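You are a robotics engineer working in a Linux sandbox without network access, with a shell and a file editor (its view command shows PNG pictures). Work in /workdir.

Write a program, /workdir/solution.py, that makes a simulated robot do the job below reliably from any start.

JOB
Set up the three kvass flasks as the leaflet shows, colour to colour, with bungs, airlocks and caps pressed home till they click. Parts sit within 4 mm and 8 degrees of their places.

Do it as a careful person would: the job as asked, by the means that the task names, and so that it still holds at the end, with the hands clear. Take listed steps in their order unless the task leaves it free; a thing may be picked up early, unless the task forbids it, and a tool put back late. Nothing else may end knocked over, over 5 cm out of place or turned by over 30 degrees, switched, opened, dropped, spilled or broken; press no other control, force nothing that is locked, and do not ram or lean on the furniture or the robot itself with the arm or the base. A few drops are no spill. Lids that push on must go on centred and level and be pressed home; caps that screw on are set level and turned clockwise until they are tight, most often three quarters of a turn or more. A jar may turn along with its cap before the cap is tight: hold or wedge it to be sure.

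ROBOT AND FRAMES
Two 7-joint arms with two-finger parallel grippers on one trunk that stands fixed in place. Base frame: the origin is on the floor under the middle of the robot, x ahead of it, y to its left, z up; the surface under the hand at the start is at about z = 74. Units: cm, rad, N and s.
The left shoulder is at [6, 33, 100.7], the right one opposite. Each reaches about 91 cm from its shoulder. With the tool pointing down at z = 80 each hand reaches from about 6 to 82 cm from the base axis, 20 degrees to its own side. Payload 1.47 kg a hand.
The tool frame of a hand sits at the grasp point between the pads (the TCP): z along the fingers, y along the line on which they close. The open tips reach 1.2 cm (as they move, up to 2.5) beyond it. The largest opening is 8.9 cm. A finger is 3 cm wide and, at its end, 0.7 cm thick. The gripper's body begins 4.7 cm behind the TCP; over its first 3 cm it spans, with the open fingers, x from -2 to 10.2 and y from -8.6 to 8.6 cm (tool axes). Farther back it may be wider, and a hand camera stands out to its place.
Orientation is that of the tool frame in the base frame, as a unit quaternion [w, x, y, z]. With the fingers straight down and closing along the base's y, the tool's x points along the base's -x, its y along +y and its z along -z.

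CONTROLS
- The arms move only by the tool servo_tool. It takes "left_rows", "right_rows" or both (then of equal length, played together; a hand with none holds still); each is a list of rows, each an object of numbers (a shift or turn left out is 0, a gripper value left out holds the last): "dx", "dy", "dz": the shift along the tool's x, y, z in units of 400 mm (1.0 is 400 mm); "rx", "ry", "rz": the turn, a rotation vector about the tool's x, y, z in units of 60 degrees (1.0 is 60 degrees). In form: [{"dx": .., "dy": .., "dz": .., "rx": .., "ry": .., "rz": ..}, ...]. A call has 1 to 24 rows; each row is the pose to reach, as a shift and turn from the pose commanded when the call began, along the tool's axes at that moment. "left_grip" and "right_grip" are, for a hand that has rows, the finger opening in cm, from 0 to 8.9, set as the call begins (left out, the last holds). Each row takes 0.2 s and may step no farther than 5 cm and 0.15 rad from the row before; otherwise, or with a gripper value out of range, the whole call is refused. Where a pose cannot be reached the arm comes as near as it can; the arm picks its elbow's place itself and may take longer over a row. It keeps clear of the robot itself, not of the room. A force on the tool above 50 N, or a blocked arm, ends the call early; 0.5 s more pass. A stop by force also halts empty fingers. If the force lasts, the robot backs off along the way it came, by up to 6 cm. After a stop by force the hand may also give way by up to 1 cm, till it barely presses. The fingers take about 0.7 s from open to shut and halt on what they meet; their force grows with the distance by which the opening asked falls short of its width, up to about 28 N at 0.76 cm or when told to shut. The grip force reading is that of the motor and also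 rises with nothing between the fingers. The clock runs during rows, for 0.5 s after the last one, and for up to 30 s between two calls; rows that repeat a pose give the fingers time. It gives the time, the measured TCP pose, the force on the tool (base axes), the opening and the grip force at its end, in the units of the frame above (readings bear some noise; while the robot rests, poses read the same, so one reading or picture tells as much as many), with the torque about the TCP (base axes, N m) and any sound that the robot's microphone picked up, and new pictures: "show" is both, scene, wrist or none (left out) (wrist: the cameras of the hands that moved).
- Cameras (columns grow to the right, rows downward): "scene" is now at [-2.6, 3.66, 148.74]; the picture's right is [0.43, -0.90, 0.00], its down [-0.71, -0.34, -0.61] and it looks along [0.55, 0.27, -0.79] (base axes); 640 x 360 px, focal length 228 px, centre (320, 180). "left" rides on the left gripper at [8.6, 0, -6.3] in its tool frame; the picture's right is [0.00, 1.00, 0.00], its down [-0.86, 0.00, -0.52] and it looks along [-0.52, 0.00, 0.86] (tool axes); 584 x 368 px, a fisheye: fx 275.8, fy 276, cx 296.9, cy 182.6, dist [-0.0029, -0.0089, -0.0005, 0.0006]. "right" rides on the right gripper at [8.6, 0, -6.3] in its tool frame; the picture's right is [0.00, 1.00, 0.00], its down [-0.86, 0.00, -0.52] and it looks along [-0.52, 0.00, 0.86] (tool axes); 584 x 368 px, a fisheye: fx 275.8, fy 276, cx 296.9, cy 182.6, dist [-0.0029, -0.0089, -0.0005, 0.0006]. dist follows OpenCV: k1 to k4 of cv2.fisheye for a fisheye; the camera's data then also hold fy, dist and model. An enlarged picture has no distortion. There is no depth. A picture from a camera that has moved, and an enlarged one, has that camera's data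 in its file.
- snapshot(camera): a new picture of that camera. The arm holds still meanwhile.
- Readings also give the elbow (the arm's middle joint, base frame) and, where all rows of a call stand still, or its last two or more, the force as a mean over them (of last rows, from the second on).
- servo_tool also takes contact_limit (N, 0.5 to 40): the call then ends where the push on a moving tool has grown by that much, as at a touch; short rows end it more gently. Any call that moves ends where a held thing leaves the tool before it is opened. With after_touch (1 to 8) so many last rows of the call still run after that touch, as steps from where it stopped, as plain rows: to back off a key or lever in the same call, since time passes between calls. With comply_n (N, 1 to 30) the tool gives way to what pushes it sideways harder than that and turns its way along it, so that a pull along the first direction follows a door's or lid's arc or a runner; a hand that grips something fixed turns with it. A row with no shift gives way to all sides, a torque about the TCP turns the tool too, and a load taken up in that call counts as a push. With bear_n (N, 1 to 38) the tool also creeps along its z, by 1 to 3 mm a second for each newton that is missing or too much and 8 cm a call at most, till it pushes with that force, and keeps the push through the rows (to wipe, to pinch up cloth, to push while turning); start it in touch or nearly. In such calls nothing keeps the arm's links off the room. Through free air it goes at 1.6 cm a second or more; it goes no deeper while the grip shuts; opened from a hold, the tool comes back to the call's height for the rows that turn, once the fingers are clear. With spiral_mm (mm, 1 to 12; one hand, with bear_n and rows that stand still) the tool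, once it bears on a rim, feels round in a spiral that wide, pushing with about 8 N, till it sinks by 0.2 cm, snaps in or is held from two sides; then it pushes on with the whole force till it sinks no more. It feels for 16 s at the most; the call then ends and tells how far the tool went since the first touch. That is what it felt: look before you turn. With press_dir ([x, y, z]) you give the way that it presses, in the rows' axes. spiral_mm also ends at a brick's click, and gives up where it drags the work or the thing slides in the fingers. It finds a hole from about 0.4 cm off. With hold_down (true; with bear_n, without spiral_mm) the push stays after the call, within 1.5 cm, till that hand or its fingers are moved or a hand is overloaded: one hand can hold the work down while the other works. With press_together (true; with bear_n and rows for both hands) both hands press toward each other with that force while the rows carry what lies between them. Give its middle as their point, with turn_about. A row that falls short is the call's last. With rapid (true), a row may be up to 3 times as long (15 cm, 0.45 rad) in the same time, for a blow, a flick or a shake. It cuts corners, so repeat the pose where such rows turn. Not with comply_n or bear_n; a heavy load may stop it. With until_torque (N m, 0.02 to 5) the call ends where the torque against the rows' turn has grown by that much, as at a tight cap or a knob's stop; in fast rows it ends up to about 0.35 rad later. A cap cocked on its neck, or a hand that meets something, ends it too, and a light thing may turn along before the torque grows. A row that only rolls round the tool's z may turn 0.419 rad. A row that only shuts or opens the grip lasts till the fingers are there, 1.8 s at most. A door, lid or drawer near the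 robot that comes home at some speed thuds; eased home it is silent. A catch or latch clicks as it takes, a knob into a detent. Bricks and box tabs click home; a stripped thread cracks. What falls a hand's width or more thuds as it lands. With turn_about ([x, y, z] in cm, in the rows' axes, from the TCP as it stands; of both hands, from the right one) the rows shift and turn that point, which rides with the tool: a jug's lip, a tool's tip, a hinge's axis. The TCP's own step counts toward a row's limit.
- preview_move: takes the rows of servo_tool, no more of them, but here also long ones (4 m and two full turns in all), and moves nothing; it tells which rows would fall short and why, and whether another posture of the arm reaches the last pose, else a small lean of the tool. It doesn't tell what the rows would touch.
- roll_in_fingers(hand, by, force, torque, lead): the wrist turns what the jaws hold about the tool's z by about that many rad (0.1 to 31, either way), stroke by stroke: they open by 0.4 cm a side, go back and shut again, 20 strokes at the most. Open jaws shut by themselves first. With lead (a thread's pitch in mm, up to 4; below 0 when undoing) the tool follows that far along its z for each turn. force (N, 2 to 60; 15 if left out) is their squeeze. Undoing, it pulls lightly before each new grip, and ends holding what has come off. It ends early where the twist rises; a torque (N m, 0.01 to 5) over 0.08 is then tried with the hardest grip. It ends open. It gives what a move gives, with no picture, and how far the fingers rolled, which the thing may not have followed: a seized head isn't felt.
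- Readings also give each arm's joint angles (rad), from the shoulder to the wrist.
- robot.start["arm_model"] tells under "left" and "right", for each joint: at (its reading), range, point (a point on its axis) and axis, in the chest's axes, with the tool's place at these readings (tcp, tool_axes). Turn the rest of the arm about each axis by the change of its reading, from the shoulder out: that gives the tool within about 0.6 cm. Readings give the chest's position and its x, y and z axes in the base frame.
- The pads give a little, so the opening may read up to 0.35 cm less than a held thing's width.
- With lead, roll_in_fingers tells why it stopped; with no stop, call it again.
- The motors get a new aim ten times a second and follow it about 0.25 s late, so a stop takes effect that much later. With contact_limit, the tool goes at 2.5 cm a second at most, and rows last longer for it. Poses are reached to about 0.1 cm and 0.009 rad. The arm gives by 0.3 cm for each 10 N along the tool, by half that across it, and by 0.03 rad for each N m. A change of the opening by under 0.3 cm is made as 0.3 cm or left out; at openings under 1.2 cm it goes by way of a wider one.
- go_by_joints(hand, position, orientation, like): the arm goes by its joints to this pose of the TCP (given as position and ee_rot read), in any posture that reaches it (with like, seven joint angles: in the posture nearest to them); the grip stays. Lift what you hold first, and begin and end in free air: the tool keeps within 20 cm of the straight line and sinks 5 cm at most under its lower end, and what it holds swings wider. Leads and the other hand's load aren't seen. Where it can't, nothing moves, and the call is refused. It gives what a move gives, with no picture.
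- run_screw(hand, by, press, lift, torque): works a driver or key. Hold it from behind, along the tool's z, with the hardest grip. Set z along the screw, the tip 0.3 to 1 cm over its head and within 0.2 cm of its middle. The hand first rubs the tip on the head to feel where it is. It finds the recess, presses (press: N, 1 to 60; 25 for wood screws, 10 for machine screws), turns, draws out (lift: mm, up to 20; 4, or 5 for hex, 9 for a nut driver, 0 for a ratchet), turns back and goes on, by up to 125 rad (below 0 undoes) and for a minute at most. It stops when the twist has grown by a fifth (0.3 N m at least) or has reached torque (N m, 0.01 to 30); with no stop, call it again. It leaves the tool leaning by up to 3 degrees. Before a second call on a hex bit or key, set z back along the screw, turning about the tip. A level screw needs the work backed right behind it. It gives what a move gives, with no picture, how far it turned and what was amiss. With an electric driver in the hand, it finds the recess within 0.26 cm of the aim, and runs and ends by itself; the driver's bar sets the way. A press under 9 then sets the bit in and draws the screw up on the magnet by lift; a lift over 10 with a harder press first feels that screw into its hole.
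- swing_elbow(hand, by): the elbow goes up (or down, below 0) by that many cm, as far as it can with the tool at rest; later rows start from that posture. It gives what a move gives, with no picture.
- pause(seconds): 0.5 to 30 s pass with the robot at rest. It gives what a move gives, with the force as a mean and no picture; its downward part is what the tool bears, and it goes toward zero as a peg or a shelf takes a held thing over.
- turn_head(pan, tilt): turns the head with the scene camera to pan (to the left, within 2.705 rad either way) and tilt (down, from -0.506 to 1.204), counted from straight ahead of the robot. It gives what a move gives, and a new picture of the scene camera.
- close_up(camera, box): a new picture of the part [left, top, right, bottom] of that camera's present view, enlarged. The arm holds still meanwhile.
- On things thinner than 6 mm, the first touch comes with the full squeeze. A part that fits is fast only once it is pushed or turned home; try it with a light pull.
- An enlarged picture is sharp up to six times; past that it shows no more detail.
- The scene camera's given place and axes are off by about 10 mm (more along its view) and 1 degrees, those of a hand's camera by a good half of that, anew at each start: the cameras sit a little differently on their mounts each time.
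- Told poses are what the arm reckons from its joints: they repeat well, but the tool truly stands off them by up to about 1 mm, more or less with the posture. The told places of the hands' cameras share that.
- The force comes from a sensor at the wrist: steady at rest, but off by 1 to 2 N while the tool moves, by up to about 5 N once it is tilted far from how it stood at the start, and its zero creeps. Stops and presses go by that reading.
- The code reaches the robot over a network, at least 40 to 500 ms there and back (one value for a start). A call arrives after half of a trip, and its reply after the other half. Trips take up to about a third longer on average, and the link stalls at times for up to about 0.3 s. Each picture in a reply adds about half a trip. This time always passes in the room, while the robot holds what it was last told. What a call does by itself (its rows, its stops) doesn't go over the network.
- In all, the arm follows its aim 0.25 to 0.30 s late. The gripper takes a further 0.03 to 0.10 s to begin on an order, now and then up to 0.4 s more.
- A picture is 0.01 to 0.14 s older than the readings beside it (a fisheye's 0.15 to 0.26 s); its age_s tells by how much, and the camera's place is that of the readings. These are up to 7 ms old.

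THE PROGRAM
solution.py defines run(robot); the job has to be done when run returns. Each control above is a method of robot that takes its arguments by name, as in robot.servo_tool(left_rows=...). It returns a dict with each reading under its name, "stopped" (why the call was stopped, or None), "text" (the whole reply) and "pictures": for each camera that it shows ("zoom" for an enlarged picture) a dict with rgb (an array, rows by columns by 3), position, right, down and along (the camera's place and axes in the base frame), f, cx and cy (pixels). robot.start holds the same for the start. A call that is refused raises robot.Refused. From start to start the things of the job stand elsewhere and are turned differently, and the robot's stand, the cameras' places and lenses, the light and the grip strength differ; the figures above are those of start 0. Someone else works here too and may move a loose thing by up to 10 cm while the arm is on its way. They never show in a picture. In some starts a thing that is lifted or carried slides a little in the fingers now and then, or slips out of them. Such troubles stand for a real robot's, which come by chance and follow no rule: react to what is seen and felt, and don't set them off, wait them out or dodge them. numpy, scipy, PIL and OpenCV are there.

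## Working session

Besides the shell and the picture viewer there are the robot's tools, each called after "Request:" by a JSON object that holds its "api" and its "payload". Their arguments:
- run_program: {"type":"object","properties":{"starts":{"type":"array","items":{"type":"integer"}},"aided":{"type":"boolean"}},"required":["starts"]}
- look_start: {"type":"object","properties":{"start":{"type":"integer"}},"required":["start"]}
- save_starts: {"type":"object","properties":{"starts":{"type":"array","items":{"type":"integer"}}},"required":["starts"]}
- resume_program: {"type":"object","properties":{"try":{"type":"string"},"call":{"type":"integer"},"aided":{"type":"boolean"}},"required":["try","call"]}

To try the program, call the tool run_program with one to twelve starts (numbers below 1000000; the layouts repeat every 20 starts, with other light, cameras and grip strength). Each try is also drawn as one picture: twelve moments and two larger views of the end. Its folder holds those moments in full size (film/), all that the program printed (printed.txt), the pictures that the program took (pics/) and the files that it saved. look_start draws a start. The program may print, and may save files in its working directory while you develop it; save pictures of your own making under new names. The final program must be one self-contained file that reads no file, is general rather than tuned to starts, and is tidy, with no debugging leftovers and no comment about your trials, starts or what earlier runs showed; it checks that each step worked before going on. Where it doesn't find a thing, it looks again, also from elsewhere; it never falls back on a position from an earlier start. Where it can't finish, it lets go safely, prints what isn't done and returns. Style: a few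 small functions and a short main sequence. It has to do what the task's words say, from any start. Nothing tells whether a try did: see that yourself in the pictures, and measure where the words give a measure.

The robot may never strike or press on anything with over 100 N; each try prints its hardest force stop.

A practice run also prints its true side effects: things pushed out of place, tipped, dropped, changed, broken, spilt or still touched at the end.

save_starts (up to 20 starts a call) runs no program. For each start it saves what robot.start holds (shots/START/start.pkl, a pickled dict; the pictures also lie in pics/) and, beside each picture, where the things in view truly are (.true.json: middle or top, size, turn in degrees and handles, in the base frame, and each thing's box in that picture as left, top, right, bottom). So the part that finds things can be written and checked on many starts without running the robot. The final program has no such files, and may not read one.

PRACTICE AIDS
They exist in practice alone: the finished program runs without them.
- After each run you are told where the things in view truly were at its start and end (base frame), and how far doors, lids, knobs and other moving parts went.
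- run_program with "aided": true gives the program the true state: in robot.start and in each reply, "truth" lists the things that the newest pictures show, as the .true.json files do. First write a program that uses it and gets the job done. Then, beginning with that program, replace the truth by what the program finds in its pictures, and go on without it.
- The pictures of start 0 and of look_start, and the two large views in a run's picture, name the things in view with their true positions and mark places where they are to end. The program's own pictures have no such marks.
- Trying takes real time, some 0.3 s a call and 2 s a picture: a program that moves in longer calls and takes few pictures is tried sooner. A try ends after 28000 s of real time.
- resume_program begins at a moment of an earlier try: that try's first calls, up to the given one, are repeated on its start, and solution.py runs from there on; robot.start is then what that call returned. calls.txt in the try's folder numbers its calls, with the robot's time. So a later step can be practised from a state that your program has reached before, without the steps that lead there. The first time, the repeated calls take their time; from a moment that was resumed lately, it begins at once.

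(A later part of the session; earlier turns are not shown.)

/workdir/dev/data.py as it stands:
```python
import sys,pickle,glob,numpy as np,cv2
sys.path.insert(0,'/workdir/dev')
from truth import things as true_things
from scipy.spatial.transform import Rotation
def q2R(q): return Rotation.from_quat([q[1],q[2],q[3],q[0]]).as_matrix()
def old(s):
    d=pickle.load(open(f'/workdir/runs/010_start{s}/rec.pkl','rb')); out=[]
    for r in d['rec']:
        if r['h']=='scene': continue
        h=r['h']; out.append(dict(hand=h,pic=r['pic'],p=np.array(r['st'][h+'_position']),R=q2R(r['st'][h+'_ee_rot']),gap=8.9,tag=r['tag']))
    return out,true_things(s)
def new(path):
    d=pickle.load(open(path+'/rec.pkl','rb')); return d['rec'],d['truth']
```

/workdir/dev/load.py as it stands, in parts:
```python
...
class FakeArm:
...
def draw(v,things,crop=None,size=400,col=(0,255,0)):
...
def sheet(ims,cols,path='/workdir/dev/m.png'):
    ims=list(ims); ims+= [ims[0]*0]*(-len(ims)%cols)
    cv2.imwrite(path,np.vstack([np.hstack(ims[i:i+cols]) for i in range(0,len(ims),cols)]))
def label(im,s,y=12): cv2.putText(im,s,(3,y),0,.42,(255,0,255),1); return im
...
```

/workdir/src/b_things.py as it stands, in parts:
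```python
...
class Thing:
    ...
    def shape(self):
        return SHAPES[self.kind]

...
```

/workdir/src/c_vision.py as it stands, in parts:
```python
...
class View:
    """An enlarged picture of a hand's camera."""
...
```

Request:
{"api": "run_program", "payload": {"starts": [0], "aided": true}}

```text
start 0: the program ran to its end; ended at 906 s after 538 calls; force stops 0; side effects: none; picture: runs/012_start0/film.png
truly, at the start (base frame, cm): flask stand middle [45.1, 10.3, 75.4], turned -91.0 degrees; red kvass flask middle [30.6, 39.8, 79.9], turned 5.0 degrees; float bell middle [30.0, 4.3, 75.7], turned 96.0 degrees; yellow kvass flask middle [33.4, 26.0, 79.9], turned 164.0 degrees; float bell middle [28.4, -6.0, 75.7], turned 76.0 degrees; blue kvass flask middle [53.1, 38.6, 79.9], turned -135.0 degrees; float bell middle [32.0, 18.7, 75.7], turned 84.0 degrees; red bung middle [49.5, -22.8, 75.2], turned 33.0 degrees; red airlock middle [42.4, -16.0, 75.8], turned -76.0 degrees; red dust cap middle [35.3, -1.3, 75.2], turned 175.0 degrees; yellow bung middle [57.6, -27.2, 75.2], turned 118.0 degrees; yellow airlock middle [32.3, -13.7, 75.8], turned -102.0 degrees; yellow dust cap middle [33.2, -22.7, 75.2], turned -3.0 degrees; blue bung middle [51.2, -14.9, 75.2], turned 122.0 degrees; blue airlock middle [41.7, -24.2, 75.8], turned -19.0 degrees; blue dust cap middle [34.0, 13.6, 75.2], turned 6.0 degrees
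truly, at the end (base frame, cm): flask stand middle [45.2, 10.3, 75.4], turned -91.0 degrees; red kvass flask middle [45.3, 19.3, 81.2], turned -39.0 degrees; float bell middle [45.4, 19.4, 92.4], turned 8.0 degrees; yellow kvass flask middle [45.3, 10.3, 81.2], turned 148.0 degrees; float bell middle [45.2, 10.3, 92.4], turned 76.0 degrees; blue kvass flask middle [45.0, 1.6, 81.2], turned 178.0 degrees; float bell middle [44.9, 1.7, 92.4], turned 85.0 degrees; red bung middle [45.3, 19.3, 87.1], turned -28.0 degrees; red airlock middle [45.3, 19.3, 89.9], turned 155.0 degrees; red dust cap middle [45.3, 19.3, 93.6], turned -169.0 degrees; yellow bung middle [45.3, 10.3, 87.1], turned 150.0 degrees; yellow airlock middle [45.3, 10.3, 89.9], turned -180.0 degrees; yellow dust cap middle [45.3, 10.3, 93.6], turned -33.0 degrees; blue bung middle [45.0, 1.6, 87.1], turned 122.0 degrees; blue airlock middle [45.0, 1.6, 89.9], turned 152.0 degrees; blue dust cap middle [45.0, 1.6, 93.6], turned -9.0 degrees
red flask: it slipped out of the fingers
blue flask: it is gone from between the fingers
blue flask: it isn't where it was
All three flasks are set up.
```

```bash
cd /workdir && cut -c1-230 runs/012_start0/log.txt | head -150
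```

```text
  46.9 calibrate left [ 0.73  0.28  0.08 -0.36 -0.8   0.53] rms 0.21 n 69 [45.18 10.27 76.82] (1.2s)
  86.2 calibrate right [-0.27 -0.05  0.24  0.12 -0.85  1.08] rms 0.15 n 57 [45.22 10.27 76.93] (0.9s)
  93.5 survey 15 things, table 73.98 [(array([74.  , -0.83, 73.98]), np.float64(0.0)), (array([ 57.67, -13.33,  73.98]), np.float64(0.0))] [0.92 0.87]
       blue cap [34.07 13.57 75.18] tilt 0.0 tr 0.65 ERR [ 0.07 -0.03 -0.02] truetilt 0
       red cap [35.34 -1.26 75.18] tilt 0.0 tr 0.64 ERR [ 0.04  0.04 -0.02] truetilt 0
       white bell [32.12 18.75 75.68] tilt 0.0 tr 0.59 ERR [ 0.12  0.05 -0.02] truetilt 0
       white bell [30.06  4.28 75.68] tilt 0.0 tr 0.47 ERR [ 0.06 -0.02 -0.02] truetilt 0
       red airlock [ 42.29 -15.94  75.78] tilt 90.0 tr 0.69 ERR [-0.11  0.06 -0.02] truetilt 90
       yellow flask [33.53 25.62 79.88] tilt 0.0 tr 0.59 ERR [ 0.13 -0.38 -0.02] truetilt 0
       blue flask [53.05 38.51 79.88] tilt 0.0 tr 0.71 ERR [-0.05 -0.09 -0.02] truetilt 0
       blue bung [ 51.09 -14.92  75.18] tilt 0.0 tr 0.63 ERR [-0.11 -0.02 -0.02] truetilt 0
       white bell [28.43 -5.75 75.68] tilt 0.0 tr 0.51 ERR [ 0.03  0.25 -0.02] truetilt 0
       blue airlock [ 41.73 -24.03  75.78] tilt 90.0 tr 0.64 ERR [ 0.03  0.17 -0.02] truetilt 90
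       yellow bung [ 57.55 -27.14  75.18] tilt 0.0 tr 0.69 ERR [-0.05  0.06 -0.02] truetilt 0
       red bung [ 49.48 -22.68  75.18] tilt 0.0 tr 0.53 ERR [-0.02  0.12 -0.02] truetilt 0
       yellow airlock [ 32.15 -13.56  75.78] tilt 90.0 tr 0.55 ERR [-0.15  0.14 -0.02] truetilt 90
       yellow cap [ 33.18 -22.47  75.18] tilt 0.0 tr 0.54 ERR [-0.02  0.23 -0.02] truetilt 0
       red flask [30.72 39.91 79.88] tilt 0.0 tr 0.61 ERR [ 0.12  0.11 -0.02] truetilt 0 (14.4s)
  93.5 choose == red flask left grasp [30.72 39.91 86.29] y90 p0 put [45.43 19.07 87.59] y45 p0  (0.5s)
  93.5 withdraw  (0.0s)
 108.7    v13 pick: red flask [30.65 39.78 79.88] tilt 0.0 tr 0.54 ERR [ 0.05 -0.02 -0.02] truetilt 0 moved [-0.07 -0.13  0.  ]
 114.4    l {'contact_limit': 6} [30.63 39.76 86.32] F [0.1, -0.5, -0.3] gap 5.66 elbz 127.2 []
 115.7    v14 pick: red flask [30.64 39.7  79.88] tilt 0.0 tr 0.56 ERR [ 0.04 -0.1  -0.02] truetilt 0 moved [-0.01 -0.08  0.  ]
 119.8    l {'left_grip': 0.0} [30.64 39.76 86.33] F [-0.4, -0.3, -0.1] gap 3.76 elbz 127.08 []
 121.4    l {} [30.63 39.74 90.31] F [-0.1, -0.6, -0.6] gap 0.0 elbz 125.91 ['stopped in row 3 (left hand): the held thing left the tool; the commanded pose is now the measured one']
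 121.4 pick  (0.5s)
 125.2 insert TROUBLE it slipped out of the fingers
 125.2 put_in_place TROUBLE it slipped out of the fingers
 125.2 withdraw  (0.0s)
 139.9 choose == red flask left grasp [29.71 39.77 86.29] y90 p0 put [45.43 19.07 87.59] y45 p0  (0.4s)
 139.9 withdraw  (0.0s)
 148.0    v18 pick: red flask [29.65 39.67 79.88] tilt 0.0 tr 0.54 ERR [ 0.05 -0.03 -0.02] truetilt 0 moved [-0.06 -0.1   0.  ]
 153.6    l {'contact_limit': 6} [29.66 39.67 86.26] F [0.1, -0.9, -0.4] gap 5.66 elbz 126.39 []
 154.9    v19 pick: red flask [29.64 39.59 79.88] tilt 0.0 tr 0.61 ERR [ 0.04 -0.11 -0.02] truetilt 0 moved [-0.01 -0.08  0.  ]
 159.5    l {'left_grip': 0.0} [29.68 39.67 86.29] F [0.3, -0.4, -0.1] gap 3.76 elbz 126.39 []
 160.9 pick  (0.5s)
 166.0    v20 measure_held: red flask [45.5  19.16 87.89] tilt 0.7 tr 0.58 ERR [ 0.   -0.04 -0.31] truetilt 1 moved [ 0.09  0.1  -0.32]
 166.0    v20 measure_held: red flask [45.45 19.12 87.81] tilt 4.6 tr 0.54 ERR [-0.05 -0.08 -0.39] truetilt 1 moved [ 0.03  0.06 -0.39]
 166.0    v20 measure_stack: red well [45.26 19.07 76.88] tilt 0.0 tr 1.00 moved [-0.17 -0.    0.  ]
 170.1    v21 measure_held: red flask [45.29 19.11 83.66] tilt 0.1 tr 0.52 ERR [-0.01  0.01 -0.34] truetilt 1 moved [-0.01  0.02 -0.  ]
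 170.1    v21 measure_held: red flask [45.25 19.07 83.58] tilt 5.1 tr 0.53 ERR [-0.05 -0.03 -0.42] truetilt 1 moved [-0.05 -0.02 -0.09]
 175.3    l {'contact_limit': 4} [45.14 18.97 87.62] F [0.1, -0.5, -3.7] gap 3.76 elbz 130.2 []
 175.3 insert  (0.5s)
 181.2    v22 put_in_place: red flask [45.19 19.03 81.18] tilt 0.0 tr 0.48 ERR [-0.01 -0.07 -0.02] truetilt 0 moved [-0.07 -0.03  0.  ]
 181.2 put_in_place  (0.6s)
 181.2 choose == yellow flask left grasp [33.41 25.66 86.29] y60 p0 put [45.2  10.27 87.59] y45 p0  (0.5s)
 181.2 withdraw  (0.0s)
 185.9    v23 pick: yellow flask [33.38 25.94 79.88] tilt 0.0 tr 0.54 ERR [-0.02 -0.06 -0.02] truetilt 0 moved [-0.04  0.28  0.  ]
 191.9    l {'contact_limit': 6} [33.37 25.88 86.23] F [0.2, -0.5, 0.0] gap 5.62 elbz 128.9 []
 193.3    v24 pick: yellow flask [33.33 25.89 79.88] tilt 0.0 tr 0.53 ERR [-0.07 -0.11 -0.02] truetilt 0 moved [-0.04 -0.05  0.  ]
 197.3    l {'left_grip': 0.0} [33.37 25.89 86.25] F [-0.5, 0.1, 0.0] gap 3.69 elbz 128.91 []
 198.7 pick  (0.9s)
 204.8    v25 measure_held: yellow flask [45.22 10.43 88.01] tilt 1.5 tr 0.45 ERR [-0.08 -0.07 -0.29] truetilt 0 moved [ 0.03  0.07 -0.24]
 204.8    v25 measure_held: yellow flask [45.25 10.45 87.98] tilt 1.4 tr 0.47 ERR [-0.05 -0.05 -0.32] truetilt 0 moved [ 0.06  0.1  -0.26]
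 204.8    v25 measure_stack: yellow well [45.08 10.28 76.88] tilt 0.0 tr 0.68 moved [-0.11  0.01  0.  ]
 208.1    v26 measure_held: yellow flask [45.12 10.23 83.54] tilt 0.4 tr 0.48 ERR [ 0.02  0.03 -0.36] truetilt 1 moved [ 0.03  0.04 -0.06]
 208.1    v26 measure_held: yellow flask [45.08 10.23 83.56] tilt 0.4 tr 0.50 ERR [-0.02  0.03 -0.34] truetilt 1 moved [-0.    0.05 -0.04]
 212.4    l {'contact_limit': 4} [44.92 10.05 87.61] F [0.0, 0.5, -0.6] gap 3.69 elbz 129.6 []
 212.4 insert  (0.5s)
 216.9    v27 put_in_place: yellow flask [45.09 10.32 81.18] tilt 0.0 tr 0.50 ERR [-0.01  0.02 -0.02] truetilt 0 moved [0.   0.03 0.  ]
 216.9 put_in_place  (0.7s)
 216.9 choose == blue flask left grasp [53.03 38.57 86.29] y75 p0 put [44.94  1.48 87.59] y30 p0  (0.4s)
 216.9 withdraw  (0.0s)
 222.3    v28 pick: blue flask [53.   38.58 79.88] tilt 0.0 tr 0.51 ERR [-0.1  -0.02 -0.02] truetilt 0 moved [-0.02  0.01  0.  ]
 228.0    l {'contact_limit': 6} [53.08 38.57 86.34] F [0.3, -0.7, 0.2] gap 5.62 elbz 128.9 []
 229.3    v29 pick: blue flask [53.5  38.76 79.88] tilt 0.0 tr 0.09 ERR [ 6.1   7.16 -0.02] truetilt 0 moved [0.5  0.18 0.  ]
 229.3 pick TROUBLE it is gone from between the fingers
 229.3 choose == blue flask left grasp [53.   38.58 86.29] y75 p0 put [44.94  1.48 87.59] y30 p0  (0.3s)
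 229.3 withdraw  (0.0s)
 233.3    v30 pick: blue flask [52.96 38.15 79.88] tilt 0.0 tr 0.03 ERR [ 5.56  6.55 -0.02] truetilt 0 moved [-0.04 -0.42  0.  ]
 233.3 pick TROUBLE it isn't where it was
 233.3 withdraw  (0.0s)
 250.5 choose == blue flask left grasp [47.39 31.52 86.29] y75 p0 put [44.94  1.48 87.59] y30 p0  (0.4s)
 250.5 withdraw  (0.0s)
 257.9    v34 pick: blue flask [47.39 31.62 79.88] tilt 0.0 tr 0.48 ERR [-0.01  0.02 -0.02] truetilt 0 moved [-0.01  0.1   0.  ]
 263.7    l {'contact_limit': 6} [47.37 31.58 86.35] F [0.2, -0.5, -0.3] gap 5.62 elbz 130.21 []
 265.0    v35 pick: blue flask [47.35 31.56 79.88] tilt 0.0 tr 0.51 ERR [-0.05 -0.04 -0.02] truetilt 0 moved [-0.03 -0.06  0.  ]
 269.1    l {'left_grip': 0.0} [47.38 31.58 86.37] F [0.4, -0.7, -0.2] gap 3.8 elbz 130.21 []
 270.5 pick  (0.6s)
 276.2    v36 measure_held: blue flask [44.96  1.52 87.95] tilt 0.6 tr 0.56 ERR [-0.04  0.02 -0.35] truetilt 0 moved [ 0.09  0.05 -0.3 ]
 276.2    v36 measure_held: blue flask [44.93  1.52 87.98] tilt 1.0 tr 0.48 ERR [-0.07  0.02 -0.32] truetilt 0 moved [ 0.06  0.05 -0.27]
 276.2    v36 measure_stack: blue well [44.9   1.48 76.88] tilt 0.0 tr 1.00 moved [-0.04 -0.    0.  ]
 279.5    v37 measure_held: blue flask [44.87  1.44 83.5 ] tilt 0.4 tr 0.49 ERR [-0.03  0.04 -0.4 ] truetilt 0 moved [-0.    0.02 -0.03]
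 279.5    v37 measure_held: blue flask [44.87  1.43 83.51] tilt 0.3 tr 0.53 ERR [-0.03  0.03 -0.39] truetilt 0 moved [-0.01  0.01 -0.01]
 283.8    l {'contact_limit': 4} [44.78  1.37 87.79] F [0.2, -0.5, -4.2] gap 3.8 elbz 128.31 []
 283.8 insert  (0.5s)
 289.7    v38 put_in_place: blue flask [44.95  1.48 81.18] tilt 0.0 tr 0.52 ERR [-0.05 -0.02 -0.02] truetilt 0 moved [0.05 0.   0.  ]
 289.7 put_in_place  (0.7s)
 289.7 choose == red bung left grasp [ 49.35 -22.22  77.57] y105 p-15 put [45.53 19.37 89.47] y45 p-15  (0.5s)
 289.7 withdraw  (0.0s)
 298.0    v39 pick: red bung [ 49.6  -22.87  75.18] tilt 0.0 tr 0.71 ERR [ 0.1  -0.07 -0.02] truetilt 0 moved [ 0.12 -0.18  0.  ]
 303.9    l {'contact_limit': 6} [ 49.47 -22.48  77.63] F [0.1, -0.5, -0.3] gap 4.98 elbz 115.4 []
 305.4    v40 pick: red bung [ 49.61 -22.94  75.18] tilt 0.0 tr 0.76 ERR [ 0.11 -0.14 -0.02] truetilt 0 moved [ 0.01 -0.08  0.  ]
 309.4    l {'left_grip': 0.0} [ 49.49 -22.48  77.68] F [0.4, -0.6, 0.5] gap 3.19 elbz 115.41 []
 310.8 pick  (0.8s)
 316.3    v41 measure_held: red bung [45.28 19.05 93.55] tilt 4.5 tr 0.51 ERR [-0.02 -0.05 -0.25] truetilt 0 moved [ 0.07  0.01 -0.21]
 316.3    v41 measure_held: red bung [45.62 19.44 93.05] tilt 21.9 tr 0.44 ERR [ 0.32  0.34 -0.75] truetilt 0 moved [ 0.41  0.4  -0.71]
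 316.3    v41 measure_stack: red flask [45.18 19.04 81.18] tilt 0.0 tr 0.49 ERR [-0.02 -0.06 -0.02] truetilt 0 moved [-0.01  0.01  0.  ]
 319.6    v42 measure_held: red bung [45.15 19.04 89.2 ] tilt 5.3 tr 0.78 ERR [-0.05  0.04 -0.2 ] truetilt 5 moved [-0.02  0.05  0.11]
 319.6    v42 measure_held: red bung [45.15 19.04 89.2 ] tilt 5.2 tr 0.79 ERR [-0.05  0.04 -0.2 ] truetilt 5 moved [-0.02  0.05  0.11]
 323.7    l {'contact_limit': 4} [45.55 19.3  89.71] F [-0.6, -0.7, 0.4] gap 3.69 elbz 129.9 ["stopped in row 8 (left hand): the force on the tool changed by as much as was asked; the commanded pose now lies on the row's line, as 
 323.7 insert  (0.5s)
 325.3    l {'bear_n': 12} [45.71 19.31 89.7 ] F [-4.1, -0.2, 12.9] gap 3.69 elbz 129.82 []
 326.9    l {'bear_n': 20} [45.74 19.29 89.69] F [-6.1, 1.0, 20.5] gap 3.69 elbz 129.8 []
 328.5    l {'bear_n': 27} [45.81 19.27 89.61] F [-9.0, 1.0, 28.0] gap 3.69 elbz 129.81 ['heard: snap']
 330.1    l {'bear_n': 1.5} [45.61 19.32 89.57] F [0.3, -1.2, 1.8] gap 3.69 elbz 129.92 []
 330.1 press_home True (0.0s)
 334.6    v43 put_in_place: red bung [45.28 19.01 87.08] tilt 0.0 tr 0.95 ERR [-0.02  0.01 -0.02] truetilt 0 moved [ 0.1  -0.03  0.  ]
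 334.6 put_in_place  (0.6s)
 334.6 choose == yellow bung right grasp [ 57.62 -27.29  77.63] y-60 p0 put [45.09 10.32 89.53] y-15 p0  (0.5s)
 342.1 withdraw  (0.0s)
 348.5    v44 pick: yellow bung [ 57.61 -27.17  75.18] tilt 0.0 tr 0.75 ERR [ 0.01  0.03 -0.02] truetilt 0 moved [-0.    0.11  0.  ]
 354.2    r {'contact_limit': 6} [ 57.66 -27.15  77.63] F [0.7, 0.1, 0.1] gap 5.02 elbz 124.62 []
 355.5    v45 pick: yellow bung [ 57.64 -27.25  75.18] tilt 0.0 tr 0.73 ERR [ 0.04 -0.05 -0.02] truetilt 0 moved [ 0.02 -0.08  0.  ]
 359.6    r {'right_grip': 0.0} [ 57.67 -27.14  77.7 ] F [1.0, 0.1, 1.4] gap 3.27 elbz 124.69 []
 361.0 pick  (0.6s)
 366.3    v46 measure_held: yellow bung [45.27 10.26 93.74] tilt 0.4 tr 0.44 ERR [ 0.17 -0.04 -0.16] truetilt 1 moved [ 0.14 -0.03 -0.13]
 366.3    v46 measure_held: yellow bung [46.57  9.85 92.66] tilt 8.9 tr 0.55 ERR [ 1.47 -0.45 -1.24] truetilt 1 moved [ 1.43 -0.43 -1.2 ]
 366.3    v46 measure_stack: yellow flask [45.09 10.35 81.18] tilt 0.0 tr 0.44 ERR [-0.01  0.05 -0.02] truetilt 0 moved [-0.    0.03  0.  ]
 369.6    v47 measure_held: yellow bung [44.97 10.38 89.26] tilt 0.6 tr 0.56 ERR [ 1.17 -0.42 -1.24] truetilt 9 moved [-0.14  0.03  0.18]
 369.6    v47 measure_held: yellow bung [44.95 10.39 89.28] tilt 0.8 tr 0.55 ERR [ 1.15 -0.41 -1.22] truetilt 9 moved [-0.16  0.04  0.2 ]
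 373.9    r {'contact_limit': 4} [44.26 10.67 90.8 ] F [0.5, 0.3, 0.2] gap 3.27 elbz 124.2 ["stopped in row 8 (right hand): the force on the tool changed by as much as was asked; the commanded pose now lies on the row's line, as f
 373.9 insert  (0.5s)
 375.5    r {'bear_n': 12} [44.31 10.75 90.78] F [-2.8, -3.2, 12.1] gap 3.31 elbz 124.2 []
 377.1    r {'bear_n': 20} [44.36 10.78 90.77] F [-4.3, -4.4, 20.0] gap 3.31 elbz 124.2 []
 378.7    r {'bear_n': 27} [44.54 10.88 90.65] F [-3.6, -5.2, 24.9] gap 3.76 elbz 124.2 []
 380.2    r {'bear_n': 33} [45.02 10.73 89.79] F [2.0, -6.4, 25.1] gap 3.76 elbz 123.99 []
 381.8    r {'bear_n': 1.5} [44.5  10.68 89.8 ] F [1.5, -0.3, 2.7] gap 3.76 elbz 123.99 []
 381.8 press_home False (0.0s)
 386.3    v48 put_in_place: yellow bung [45.26 10.16 87.08] tilt 0.0 tr 0.79 ERR [ 0.06 -0.04 -0.12] truetilt 0 moved [ 0.18 -0.19  0.  ]
 390.2    r {'right_grip': 0.0} [45.2  10.17 93.76] F [0.5, -0.2, 0.1] gap 0.0 elbz 125.59 []
 392.9    r {'contact_limit': 4} [45.33 10.19 90.96] F [0.4, -0.1, 0.9] gap 0.0 elbz 125.2 ["stopped in row 9 (right hand): the force on the tool changed by as much as was asked; the commanded pose now lies on the row's line, as f
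 394.4    r {'bear_n': 12} [45.38 10.25 90.96] F [-1.9, -3.1, 12.8] gap 0.0 elbz 125.2 []
 396.0    r {'bear_n': 20} [45.41 10.25 90.89] F [-4.3, -4.6, 19.7] gap 0.0 elbz 125.1 ['heard: snap']
 397.6    r {'bear_n': 1.5} [45.3  10.16 90.86] F [0.4, -0.1, 1.2] gap 0.0 elbz 125.11 []
 397.6 press_home True (0.0s)
 401.0 press_with_tips True (0.0s)
 401.0 put_in_place  (0.7s)
 401.0 choose == blue bung right grasp [ 51.28 -15.08  77.63] y-30 p0 put [44.95  1.48 89.53] y-30 p0  (0.5s)
 401.0 withdraw  (0.0s)
 406.0    v49 pick: blue bung [ 51.2  -14.96  75.18] tilt 0.0 tr 0.81 ERR [ 0.   -0.06 -0.02] truetilt 0 moved [-0.07  0.11  0.  ]
 411.9    r {'contact_limit': 6} [ 51.26 -14.96  77.57] F [0.7, 0.0, 0.6] gap 5.02 elbz 126.2 []
 413.2    v50 pick: blue bung [ 51.22 -14.98  75.18] tilt 0.0 tr 0.67 ERR [ 0.02 -0.08 -0.02] truetilt 0 moved [ 0.02 -0.02  0.  ]
 417.3    r {'right_grip': 0.0} [ 51.26 -14.98  77.62] F [0.6, -0.2, 2.0] gap 3.27 elbz 126.22 []
 418.7 pick  (0.8s)
 423.0    v51 measure_held: blue bung [45.04  1.42 93.82] tilt 0.6 tr 0.46 ERR [ 0.04 -0.08  0.02] truetilt 0 moved [ 0.03 -0.07 -0.04]
 423.0    v51 measure_held: blue bung [46.28  0.7  92.71] tilt 9.8 tr 0.42 ERR [ 1.28 -0.8  -1.09] truetilt 0 moved [ 1.27 -0.79 -1.16]
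 423.0    v51 measure_stack: blue flask [45.01  1.53 81.18] tilt 0.0 tr 0.45 ERR [ 0.01  0.03 -0.02] truetilt 0 moved [0.06 0.05 0.  ]
 426.4    v52 measure_held: blue bung [44.9   1.53 89.19] tilt 0.1 tr 0.80 ERR [ 0.   -0.07  0.09] truetilt 0 moved [-0.1   0.06  0.14]
 426.4    v52 measure_held: blue bung [44.91  1.53 89.19] tilt 0.1 tr 0.78 ERR [ 0.01 -0.07  0.09] truetilt 0 moved [-0.1   0.06  0.14]
```

View /workdir/runs/012_start0/film.png

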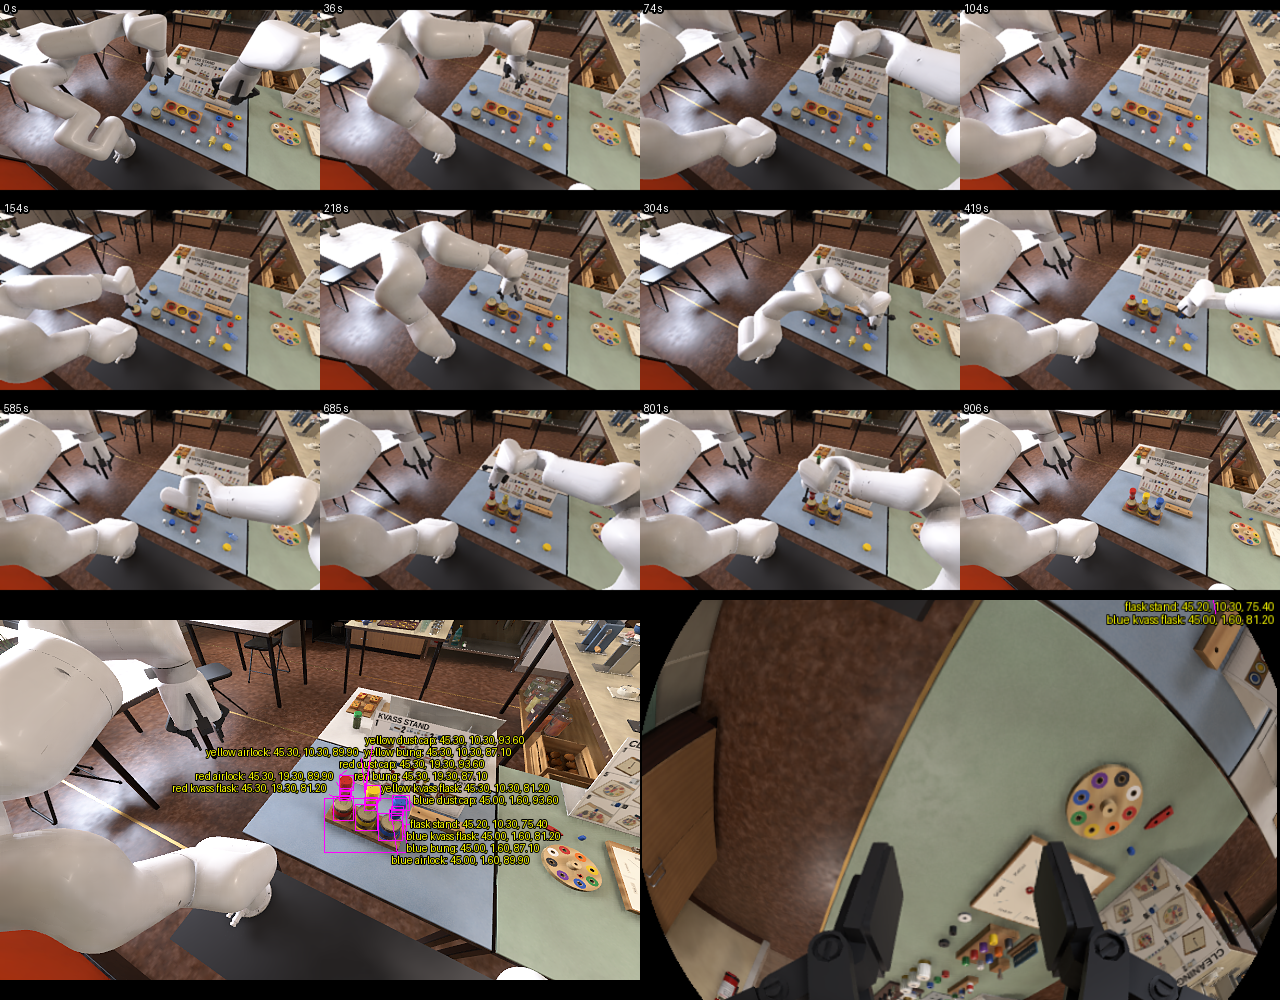

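```bash
cd /workdir && tail -n +151 runs/012_start0/log.txt | grep -v -e withdraw -e 'pick  ' -e 'put_in_place  ' -e "limit': 6" -e 'insert  ' -e "bear_n': 1.5" -e "bear_n': 12} .*\[\]" | sed 's/elbz.*stopped in row/STOP/; s/(.* hand): the force.*//; s/moved.*//' | cut -c1-140 | head -130
cat >> dev/load.py <<'E'
def runviews(path):
    d=pickle.load(open(path+'/rec.pkl','rb')); out=[]
    for r in d['rec']:
        a=FakeArm(r['hand']); a.p,a.R,a.gap=r['p'],r['R'],r['gap']
        last=[q for q in d['rec'] if q['hand']==r['hand']][-1]; a.mount,a.table_colour=last['mount'],last['table_colour']
        out.append(Lazy(r,a,len(out),path))
    return out
class Lazy:
    def __init__(s,r,a,n,path): s.r,s.a,s.n,s.path=r,a,n,path; s.fits=[(w,Thing(**{k:v for k,v in i.items() if k in('kind','colour','foot','axis','trust')}),Thing(**{k:v for k,v in o.items() if k in('kind','colour','foot','axis','trust')}),ways) for w,i,o,ways in r['fits']]
    def view(s):
        pic=dict(s.r['pic']); pic['rgb']=np.ascontiguousarray(cv2.imdecode(pic['rgb'],1)[...,::-1]); v=View(pic,s.a); v.rgb=pic['rgb']; v.n=s.n; v.truth=s.r['truth']; return v
def tname(t):
    n=t['name']; return ('white','bell') if 'bell' in n else (n.split()[0],n.split()[-1])
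def true_of(truth,th):
    c=[t for t in truth if tname(t)[1]==th.kind and th.colour in(tname(t)[0],'foam')]
    return min(c,key=lambda t:np.linalg.norm(t['centre']-th.middle)) if c else None
E
cat > dev/show.py <<'E'
from load import *
# show.py run who kind [size]
V=runviews('/workdir/runs/'+sys.argv[1]); ims=[]; size=int(sys.argv[4]) if len(sys.argv)>4 else 440
for L in V:
    f=[f for f in L.fits if f[0] in sys.argv[2].split(',') and f[2].kind in sys.argv[3].split(',')]
    if f:
        v=L.view(); t=f[0][2]; ims.append(label(draw(v,[t],(t.middle,t.shape.height/2+1.4),size),f'v{L.n} {f[0][0]} {t.trust:.2f}'))
sheet(ims[:24],1760//size)
E
cd dev; python3 show.py 012_start0 measure_held bung,airlock,bell,cap 290
```

```text
 430.3    r {'contact_limit': 4} [45.1   1.53 89.63] F [0.2, -0.4, 0.9] gap 3.8 STOP 7 
 433.4    r {'bear_n': 20} [45.2   1.61 89.62] F [-4.1, -5.4, 19.4] gap 3.8 elbz 127.9 []
 435.0    r {'bear_n': 27} [45.22  1.64 89.61] F [-6.4, -7.2, 26.2] gap 3.8 elbz 127.81 []
 436.6    r {'bear_n': 33} [45.22  1.66 89.61] F [-8.4, -9.2, 33.0] gap 3.8 elbz 127.81 []
 438.2    r {'bear_n': 38} [45.22  1.67 89.61] F [-10.0, -10.7, 38.1] gap 3.8 elbz 127.81 []
 439.8 press_home False (0.0s)
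 445.6    v53 put_in_place: blue bung [45.1   1.5  87.08] tilt 0.0 tr 0.65 ERR [ 0.1  -0.1  -0.12] truetilt 0 
 449.5    r {'right_grip': 0.0} [45.1   1.49 93.71] F [0.7, 0.4, 0.2] gap 0.0 elbz 128.42 []
 452.2    r {'contact_limit': 4} [45.11  1.59 90.96] F [0.5, 0.2, 0.9] gap 0.0 STOP 10 
 455.4    r {'bear_n': 20} [45.21  1.64 90.96] F [-4.4, -3.9, 20.6] gap 0.0 elbz 127.99 []
 457.0    r {'bear_n': 27} [45.2   1.65 90.86] F [-6.4, -5.9, 26.0] gap 0.0 elbz 127.99 ['heard: snap']
 458.6 press_home True (0.0s)
 461.9 press_with_tips True (0.0s)
 461.9   preview ['left hand would fall short: row 5, 6, 7, 8, 9, 10, 11, 12, 13, 14 (row 5: the arm would meet the other arm; short by 11.3
 461.9   preview ['left hand would fall short: row 4, 5, 6, 7, 8, 9, 10, 11, 12, 13, 14 (row 4: the arm would meet the other arm; short by 2
 461.9 choose == red airlock right grasp [ 41.07 -16.23  77.  ] y-166 p-15 put [44.09 19.33 91.3 ] y-15 p75  (0.3s)
 471.2    v54 pick: red airlock [ 42.51 -15.91  75.78] tilt 90.0 tr 0.66 ERR [ 0.11  0.09 -0.02] truetilt 90 
 478.4    v55 pick: red airlock [ 42.51 -15.93  75.78] tilt 90.0 tr 0.74 ERR [ 0.11  0.07 -0.02] truetilt 90 
 482.6    r {'right_grip': 0.0} [ 41.11 -16.18  76.98] F [0.6, 0.1, 0.6] gap 3.53 elbz 129.3 []
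 494.3    v56 measure_held: red airlock [45.33 18.91 97.58] tilt 0.8 tr 0.66 ERR [ 0.23 -0.09  0.18] truetilt 1 
 494.3    v56 measure_held: red airlock [45.33 18.91 97.58] tilt 0.8 tr 0.67 ERR [ 0.23 -0.09  0.18] truetilt 1 
 494.3    v56 measure_stack: red bung [45.64 18.98 87.08] tilt 0.0 tr 0.41 ERR [ 0.34 -0.12 -0.02] truetilt 0 
 497.6    v57 measure_held: red airlock [45.7  18.97 92.84] tilt 0.4 tr 0.73 ERR [ 0.2  -0.03  0.14] truetilt 1 
 497.6    v57 measure_held: red airlock [45.7  18.97 92.83] tilt 0.4 tr 0.74 ERR [ 0.2  -0.03  0.13] truetilt 1 
 501.1    r {'contact_limit': 4} [44.41 19.35 93.25] F [0.8, -0.6, 1.6] gap 3.53 STOP 5 
 519.5    r {'bear_n': 8, 'spiral_mm': 3} [44.3  19.51 91.45] F [-0.5, -4.1, 11.1] gap 3.53 elbz 118.8 ['the right tool went since the first
 522.7    r {'bear_n': 20} [44.36 19.57 91.44] F [-2.8, -6.2, 20.5] gap 3.53 elbz 118.4 []
 524.3    r {'bear_n': 27} [44.32 19.59 91.38] F [-3.9, -8.0, 26.1] gap 3.53 elbz 118.29 ['heard: snap']
 525.9 press_home True (0.0s)
 530.4    v58 put_in_place: red airlock [45.4  19.19 89.88] tilt 0.0 tr 0.61 ERR [ 0.1  -0.01 -0.02] truetilt 0 
 530.4 choose == yellow airlock right grasp [ 34.46 -14.04  76.96] y-13 p-45 put [44.12 10.47 92.16] y-15 p45  (0.3s)
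 539.3    v59 pick: yellow airlock [ 32.24 -13.71  75.78] tilt 90.0 tr 0.72 ERR [-0.06 -0.01 -0.02] truetilt 90 
 546.7    v60 pick: yellow airlock [ 32.25 -13.69  75.78] tilt 90.0 tr 0.76 ERR [-0.05  0.01 -0.02] truetilt 90 
 551.2    r {'right_grip': 0.0} [ 34.48 -14.28  77.  ] F [-0.2, 0.9, -0.4] gap 3.5 elbz 124.6 []
 559.7    v61 measure_held: yellow airlock [45.33 10.07 97.59] tilt 0.6 tr 0.77 ERR [ 0.13 -0.13 -0.01] truetilt 1 
 559.7    v61 measure_held: yellow airlock [45.39 10.06 97.57] tilt 0.3 tr 0.75 ERR [ 0.19 -0.14 -0.03] truetilt 1 
 559.7    v61 measure_stack: yellow bung [45.39 10.22 87.08] tilt 0.0 tr 0.55 ERR [ 0.09  0.02 -0.02] truetilt 0 
 563.1    v62 measure_held: yellow airlock [45.31 10.2  92.89] tilt 0.2 tr 0.80 ERR [ 0.11 -0.1  -0.01] truetilt 1 
 563.1    v62 measure_held: yellow airlock [45.3  10.2  92.89] tilt 0.2 tr 0.82 ERR [ 0.1  -0.1  -0.01] truetilt 1 
 566.6    r {'contact_limit': 4} [44.3  10.61 94.08] F [1.0, 0.0, 1.2] gap 3.5 STOP 5 
 585.0    r {'bear_n': 8, 'spiral_mm': 3} [44.3  10.48 92.34] F [-1.2, 2.6, 8.1] gap 3.5 elbz 126.61 ['the right tool went since the first t
 588.2    r {'bear_n': 20} [44.31 10.56 92.28] F [-3.8, -1.1, 19.5] gap 3.5 elbz 126.5 []
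 589.8    r {'bear_n': 27} [44.3  10.59 92.21] F [-6.1, -2.9, 27.3] gap 3.5 elbz 126.49 ['heard: snap']
 591.3 press_home True (0.0s)
 595.9    v63 put_in_place: yellow airlock [45.34 10.17 89.88] tilt 0.0 tr 0.60 ERR [ 0.04 -0.03 -0.02] truetilt 0 
 595.9 choose == blue airlock right grasp [ 40.95 -26.34  76.96] y-109 p-45 put [43.95  1.81 92.16] y-15 p45  (0.2s)
 605.4    v64 pick: blue airlock [ 41.73 -24.11  75.78] tilt 90.0 tr 0.65 ERR [ 0.03  0.09 -0.02] truetilt 90 
 612.4    v65 pick: blue airlock [ 41.78 -24.15  75.78] tilt 90.0 tr 0.64 ERR [ 0.08  0.05 -0.02] truetilt 90 
 616.5    r {'right_grip': 0.0} [ 41.01 -26.18  76.93] F [0.3, -0.8, 1.7] gap 3.53 elbz 128.91 []
 626.1    v66 measure_held: blue airlock [45.4   1.35 97.53] tilt 0.7 tr 0.68 ERR [ 0.4  -0.15 -0.07] truetilt 0 
 626.1    v66 measure_held: blue airlock [45.41  1.34 97.53] tilt 0.6 tr 0.68 ERR [ 0.41 -0.16 -0.07] truetilt 0 
 626.1    v66 measure_stack: blue bung [45.17  1.55 87.08] tilt 0.0 tr 0.72 ERR [ 0.07 -0.05 -0.02] truetilt 0 
 629.5    v67 measure_held: blue airlock [45.28  1.51 92.87] tilt 0.9 tr 0.61 ERR [ 0.48 -0.09 -0.13] truetilt 1 
 629.5    v67 measure_held: blue airlock [45.27  1.51 92.88] tilt 0.8 tr 0.58 ERR [ 0.47 -0.09 -0.12] truetilt 1 
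 633.0    r {'contact_limit': 4} [43.79  1.95 94.12] F [1.9, -0.6, 1.3] gap 3.53 STOP 5 
 637.7    r {'bear_n': 8, 'spiral_mm': 3} [43.92  1.85 92.19] F [1.7, -0.6, 3.5] gap 3.53 STOP 4 (right hand): it sank and bears again, or i
 640.9    r {'bear_n': 20} [43.94  1.93 92.13] F [-1.7, -5.8, 19.3] gap 3.53 elbz 129.19 []
 642.5    r {'bear_n': 27} [43.91  1.93 92.08] F [-4.1, -7.4, 25.9] gap 3.53 elbz 129.19 []
 644.1    r {'bear_n': 33} [43.94  1.95 92.02] F [-5.3, -9.9, 33.1] gap 3.53 elbz 129.1 ['heard: snap']
 645.7 press_home True (0.0s)
 650.2    v68 put_in_place: blue airlock [45.11  1.61 89.88] tilt 0.0 tr 0.62 ERR [ 0.11  0.01 -0.02] truetilt 0 
 650.2   preview ['left hand would fall short: row 3, 4, 5, 6, 7, 8 (row 3: the arm would meet the other arm; short by 10.6 cm and 0.175 rad
 650.2   preview ['left hand would fall short: row 3, 4, 5, 6, 7, 8, 9 (row 3: the arm would meet the other arm; short by 9.4 cm and 0.122 r
 650.2   preview ['left hand would fall short: row 3, 4, 5, 6, 7, 8, 9, 10 (row 3: the arm would meet the other arm; short by 9.9 cm and 0.1
 650.2   preview ['left hand would fall short: row 3, 4, 5, 6, 7, 8 (row 3: the arm would meet the other arm; short by 10.2 cm and 0.122 rad
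 650.2   preview ['left hand would fall short: row 3, 4, 5, 6, 7, 8, 9 (row 3: the arm would meet the other arm; short by 11.3 cm and 0.244 
 650.2   preview ['left hand would fall short: row 3, 4, 5, 6, 7, 8, 9 (row 3: the arm would meet the other arm; short by 9.3 cm and 0.087 r
 650.2 choose == white bell right grasp [30.52  4.08 78.21] y-15 p-15 put [45.28 18.71 94.91] y-105 p-15  (1.4s)
 658.8    v69 pick: white bell [30.2   4.24 75.68] tilt 0.0 tr 0.32 ERR [ 0.2  -0.06 -0.02] truetilt 0 
 665.9    v70 pick: white bell [30.17  4.26 75.68] tilt 0.0 tr 0.46 ERR [ 0.17 -0.04 -0.02] truetilt 0 
 670.0    r {'right_grip': 0.0} [30.6   4.13 78.27] F [0.6, 0.4, 0.0] gap 2.09 elbz 126.9 []
 678.7    v71 measure_held: white bell [ 45.39  19.37 100.98] tilt 2.7 tr 0.57 ERR [-0.01 -0.03  0.08] truetilt 0 
 678.7    v71 measure_held: white bell [ 45.35  19.24 100.76] tilt 5.2 tr 0.47 ERR [-0.05 -0.16 -0.14] truetilt 0 
 678.7    v71 measure_stack: red airlock [45.32 19.3  89.88] tilt 0.0 tr 0.62 ERR [ 0.02  0.1  -0.02] truetilt 0 
 683.3    v72 measure_held: white bell [45.26 19.27 96.11] tilt 0.9 tr 0.59 ERR [-0.04 -0.03  0.11] truetilt 3 
 683.3    v72 measure_held: white bell [45.27 19.3  96.14] tilt 0.4 tr 0.59 ERR [-0.03 -0.    0.14] truetilt 3 
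 687.8    r {'contact_limit': 4} [45.3  18.96 96.02] F [0.5, 0.3, 0.2] gap 2.09 elbz 123.89 []
 693.7    v73 put_in_place: white bell [45.33 19.2  92.38] tilt 0.0 tr 0.35 ERR [-0.07 -0.1  -0.02] truetilt 0 
 693.7 choose == white bell right grasp [28.39 -5.87 78.27] y-15 p0 put [45.34 10.17 94.97] y-15 p0  (0.9s)
 701.4    v74 pick: white bell [28.66 -6.08 75.68] tilt 0.0 tr 0.33 ERR [ 0.26 -0.08 -0.02] truetilt 0 
 708.6    v75 pick: white bell [28.64 -6.1  75.68] tilt 0.0 tr 0.48 ERR [ 0.24 -0.1  -0.02] truetilt 0 
 713.1    r {'right_grip': 0.0} [28.66 -6.03 78.24] F [0.8, 0.4, 0.0] gap 2.09 elbz 130.0 []
 719.5    v76 measure_held: white bell [ 45.24  10.2  100.79] tilt 7.0 tr 0.61 ERR [ 0.14 -0.1   0.09] truetilt 0 
 719.5    v76 measure_held: white bell [ 45.24  10.2  100.79] tilt 6.9 tr 0.59 ERR [ 0.14 -0.1   0.09] truetilt 0 
 719.5    v76 measure_stack: yellow airlock [45.27 10.19 89.88] tilt 0.0 tr 0.70 ERR [-0.03 -0.01 -0.02] truetilt 0 
 722.8    v77 measure_held: white bell [45.15 10.23 96.33] tilt 3.1 tr 0.59 ERR [ 0.05 -0.07  0.13] truetilt 7 
 722.8    v77 measure_held: white bell [45.18 10.23 96.31] tilt 2.6 tr 0.59 ERR [ 0.08 -0.07  0.11] truetilt 7 
 727.1    r {'contact_limit': 4} [45.27 10.21 95.91] F [0.9, 0.6, 0.1] gap 2.09 elbz 126.09 []
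 731.6    v78 put_in_place: white bell [45.34 10.22 92.38] tilt 0.0 tr 0.34 ERR [ 0.24 -0.08 -0.02] truetilt 0 
 731.6 choose == white bell right grasp [32.09 18.68 78.27] y-30 p0 put [45.11  1.61 94.97] y-30 p0  (0.5s)
 736.9    v79 pick: white bell [32.26 18.62 75.68] tilt 0.0 tr 0.43 ERR [ 0.26 -0.08 -0.02] truetilt 0 
 744.0    v80 pick: white bell [32.23 18.63 75.68] tilt 0.0 tr 0.40 ERR [ 0.23 -0.07 -0.02] truetilt 0 
 748.2    r {'right_grip': 0.0} [32.3  18.61 78.24] F [0.7, 0.6, -0.1] gap 2.09 elbz 121.71 []
 754.5    v81 measure_held: white bell [ 45.15   1.69 100.94] tilt 10.1 tr 0.57 ERR [ 0.15 -0.11 -0.06] truetilt 0 
 754.5    v81 measure_held: white bell [ 45.24   1.62 100.83] tilt 12.3 tr 0.59 ERR [ 0.24 -0.18 -0.17] truetilt 0 
 754.5    v81 measure_stack: blue airlock [45.04  1.63 89.88] tilt 0.0 tr 0.73 ERR [ 0.04  0.03 -0.02] truetilt 0 
 757.7    v82 measure_held: white bell [45.02  1.62 96.13] tilt 1.2 tr 0.62 ERR [ 0.12 -0.18  0.03] truetilt 10 
 757.7    v82 measure_held: white bell [45.02  1.63 96.13] tilt 1.2 tr 0.59 ERR [ 0.12 -0.17  0.03] truetilt 10 
 762.3    r {'contact_limit': 4} [44.84  1.75 96.15] F [1.2, 0.3, 0.6] gap 2.09 STOP 10 
 768.1    v83 put_in_place: white bell [45.16  1.55 92.38] tilt 0.0 tr 0.33 ERR [ 0.26 -0.15 -0.02] truetilt 0 
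 768.1   preview ['left hand would fall short: row 3, 4, 5, 6, 7, 8 (row 3: the arm would meet the other arm; short by 2.3 cm and 0.035 rad;
 768.1   preview ['left hand would fall short: row 3, 4, 5, 6, 7, 8 (row 3: the arm would meet the other arm; short by 2.6 cm and 0.017 rad;
 768.1   preview ['left hand would fall short: row 3, 4, 5, 6, 7, 8, 9 (row 3: the arm would meet the other arm; short by 2.5 cm and 0.052 r
 768.1 choose == red cap right grasp [34.58 -1.19 77.01] y-15 p25 put [44.56 19.3  95.41] y0 p25  (0.5s)
 774.4    v84 pick: red cap [35.42 -1.27 75.18] tilt 0.0 tr 0.52 ERR [ 0.12  0.03 -0.02] truetilt 0 
 781.4    v85 pick: red cap [35.48 -1.36 75.18] tilt 0.0 tr 0.57 ERR [ 0.18 -0.06 -0.02] truetilt 0 
 785.4    r {'right_grip': 0.0} [34.75 -1.12 76.97] F [1.1, 0.0, 0.5] gap 4.26 elbz 127.89 []
 793.1    v86 measure_held: red cap [ 45.41  19.21 100.87] tilt 0.1 tr 0.81 ERR [ 0.11 -0.09 -0.03] truetilt 0 
 793.1    v86 measure_held: red cap [ 45.41  19.21 100.86] tilt 0.0 tr 0.77 ERR [ 0.11 -0.09 -0.04] truetilt 0 
 793.1    v86 measure_stack: red airlock [45.3  19.23 89.88] tilt 0.0 tr 0.54 ERR [ 0.    0.03 -0.02] truetilt 0 
 796.4    v87 measure_held: red cap [45.13 19.22 96.11] tilt 0.1 tr 0.69 ERR [ 0.03 -0.08  0.01] truetilt 0 
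 796.4    v87 measure_held: red cap [45.15 19.23 96.1 ] tilt 0.1 tr 0.73 ERR [ 0.05 -0.07  0.  ] truetilt 0 
 800.7    r {'contact_limit': 4} [44.62 19.27 95.47] F [1.4, -0.1, 1.3] gap 4.26 STOP 9 
 803.9    r {'bear_n': 20} [44.72 19.45 95.34] F [0.4, -3.8, 17.9] gap 4.26 elbz 124.11 ['heard: snap']
 805.5 press_home True (0.0s)
 810.0    v88 put_in_place: red cap [45.43 19.27 93.58] tilt 0.0 tr 0.54 ERR [ 0.13 -0.03 -0.02] truetilt 0 
 810.0   preview ['left hand would fall short: row 3, 4, 5, 6, 7, 8, 9, 10 (row 3: the arm would meet the other arm; short by 23.3 cm and 0.
 810.0   preview ['left hand would fall short: row 3, 4, 5, 6, 7, 8, 9 (row 3: the arm would meet the other arm; short by 23.1 cm and 0.244 
 810.0   preview ['left hand would fall short: row 3, 4, 5, 6, 7, 8, 9, 10 (row 3: the arm would meet the other arm; short by 23.1 cm and 0.
 810.0 choose == yellow cap right grasp [ 33.45 -22.96  76.94] y-30 p-15 put [45.48  9.83 95.34] y-60 p-15  (0.4s)
 817.3    v89 pick: yellow cap [ 33.18 -22.65  75.18] tilt 0.0 tr 0.47 ERR [-0.02  0.05 -0.02] truetilt 0 
 824.2    v90 pick: yellow cap [ 33.13 -22.68  75.18] tilt 0.0 tr 0.51 ERR [-0.07  0.02 -0.02] truetilt 0 
 828.3    r {'right_grip': 0.0} [ 33.45 -22.88  76.98] F [0.8, 1.1, -0.5] gap 4.29 elbz 130.11 []
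 835.2    v91 measure_held: yellow cap [ 45.24   9.98 100.9 ] tilt 1.6 tr 0.69 ERR [ 0.04 -0.12 -0.1 ] truetilt 0 
 835.2    v91 measure_held: yellow cap [ 45.24   9.99 100.9 ] tilt 1.7 tr 0.69 ERR [ 0.04 -0.11 -0.1 ] truetilt 0 
 835.2    v91 measure_stack: yellow airlock [45.24 10.21 89.88] tilt 0.0 tr 0.62 ERR [-0.06  0.01 -0.02] truetilt 0 
 839.7    v92 measure_held: yellow cap [45.2  10.23 96.08] tilt 0.4 tr 0.71 ERR [-0.   -0.07 -0.02] truetilt 1 
 839.7    v92 measure_held: yellow cap [45.2  10.23 96.08] tilt 0.4 tr 0.71 ERR [-0.   -0.07 -0.02] truetilt 1 
 844.3    r {'contact_limit': 4} [45.4  10.05 95.53] F [0.9, 0.7, 1.0] gap 4.29 STOP 10 
 847.5    r {'bear_n': 20} [45.53 10.17 95.38] F [-2.5, -3.1, 18.9] gap 4.29 elbz 126.3 ['heard: snap']
```

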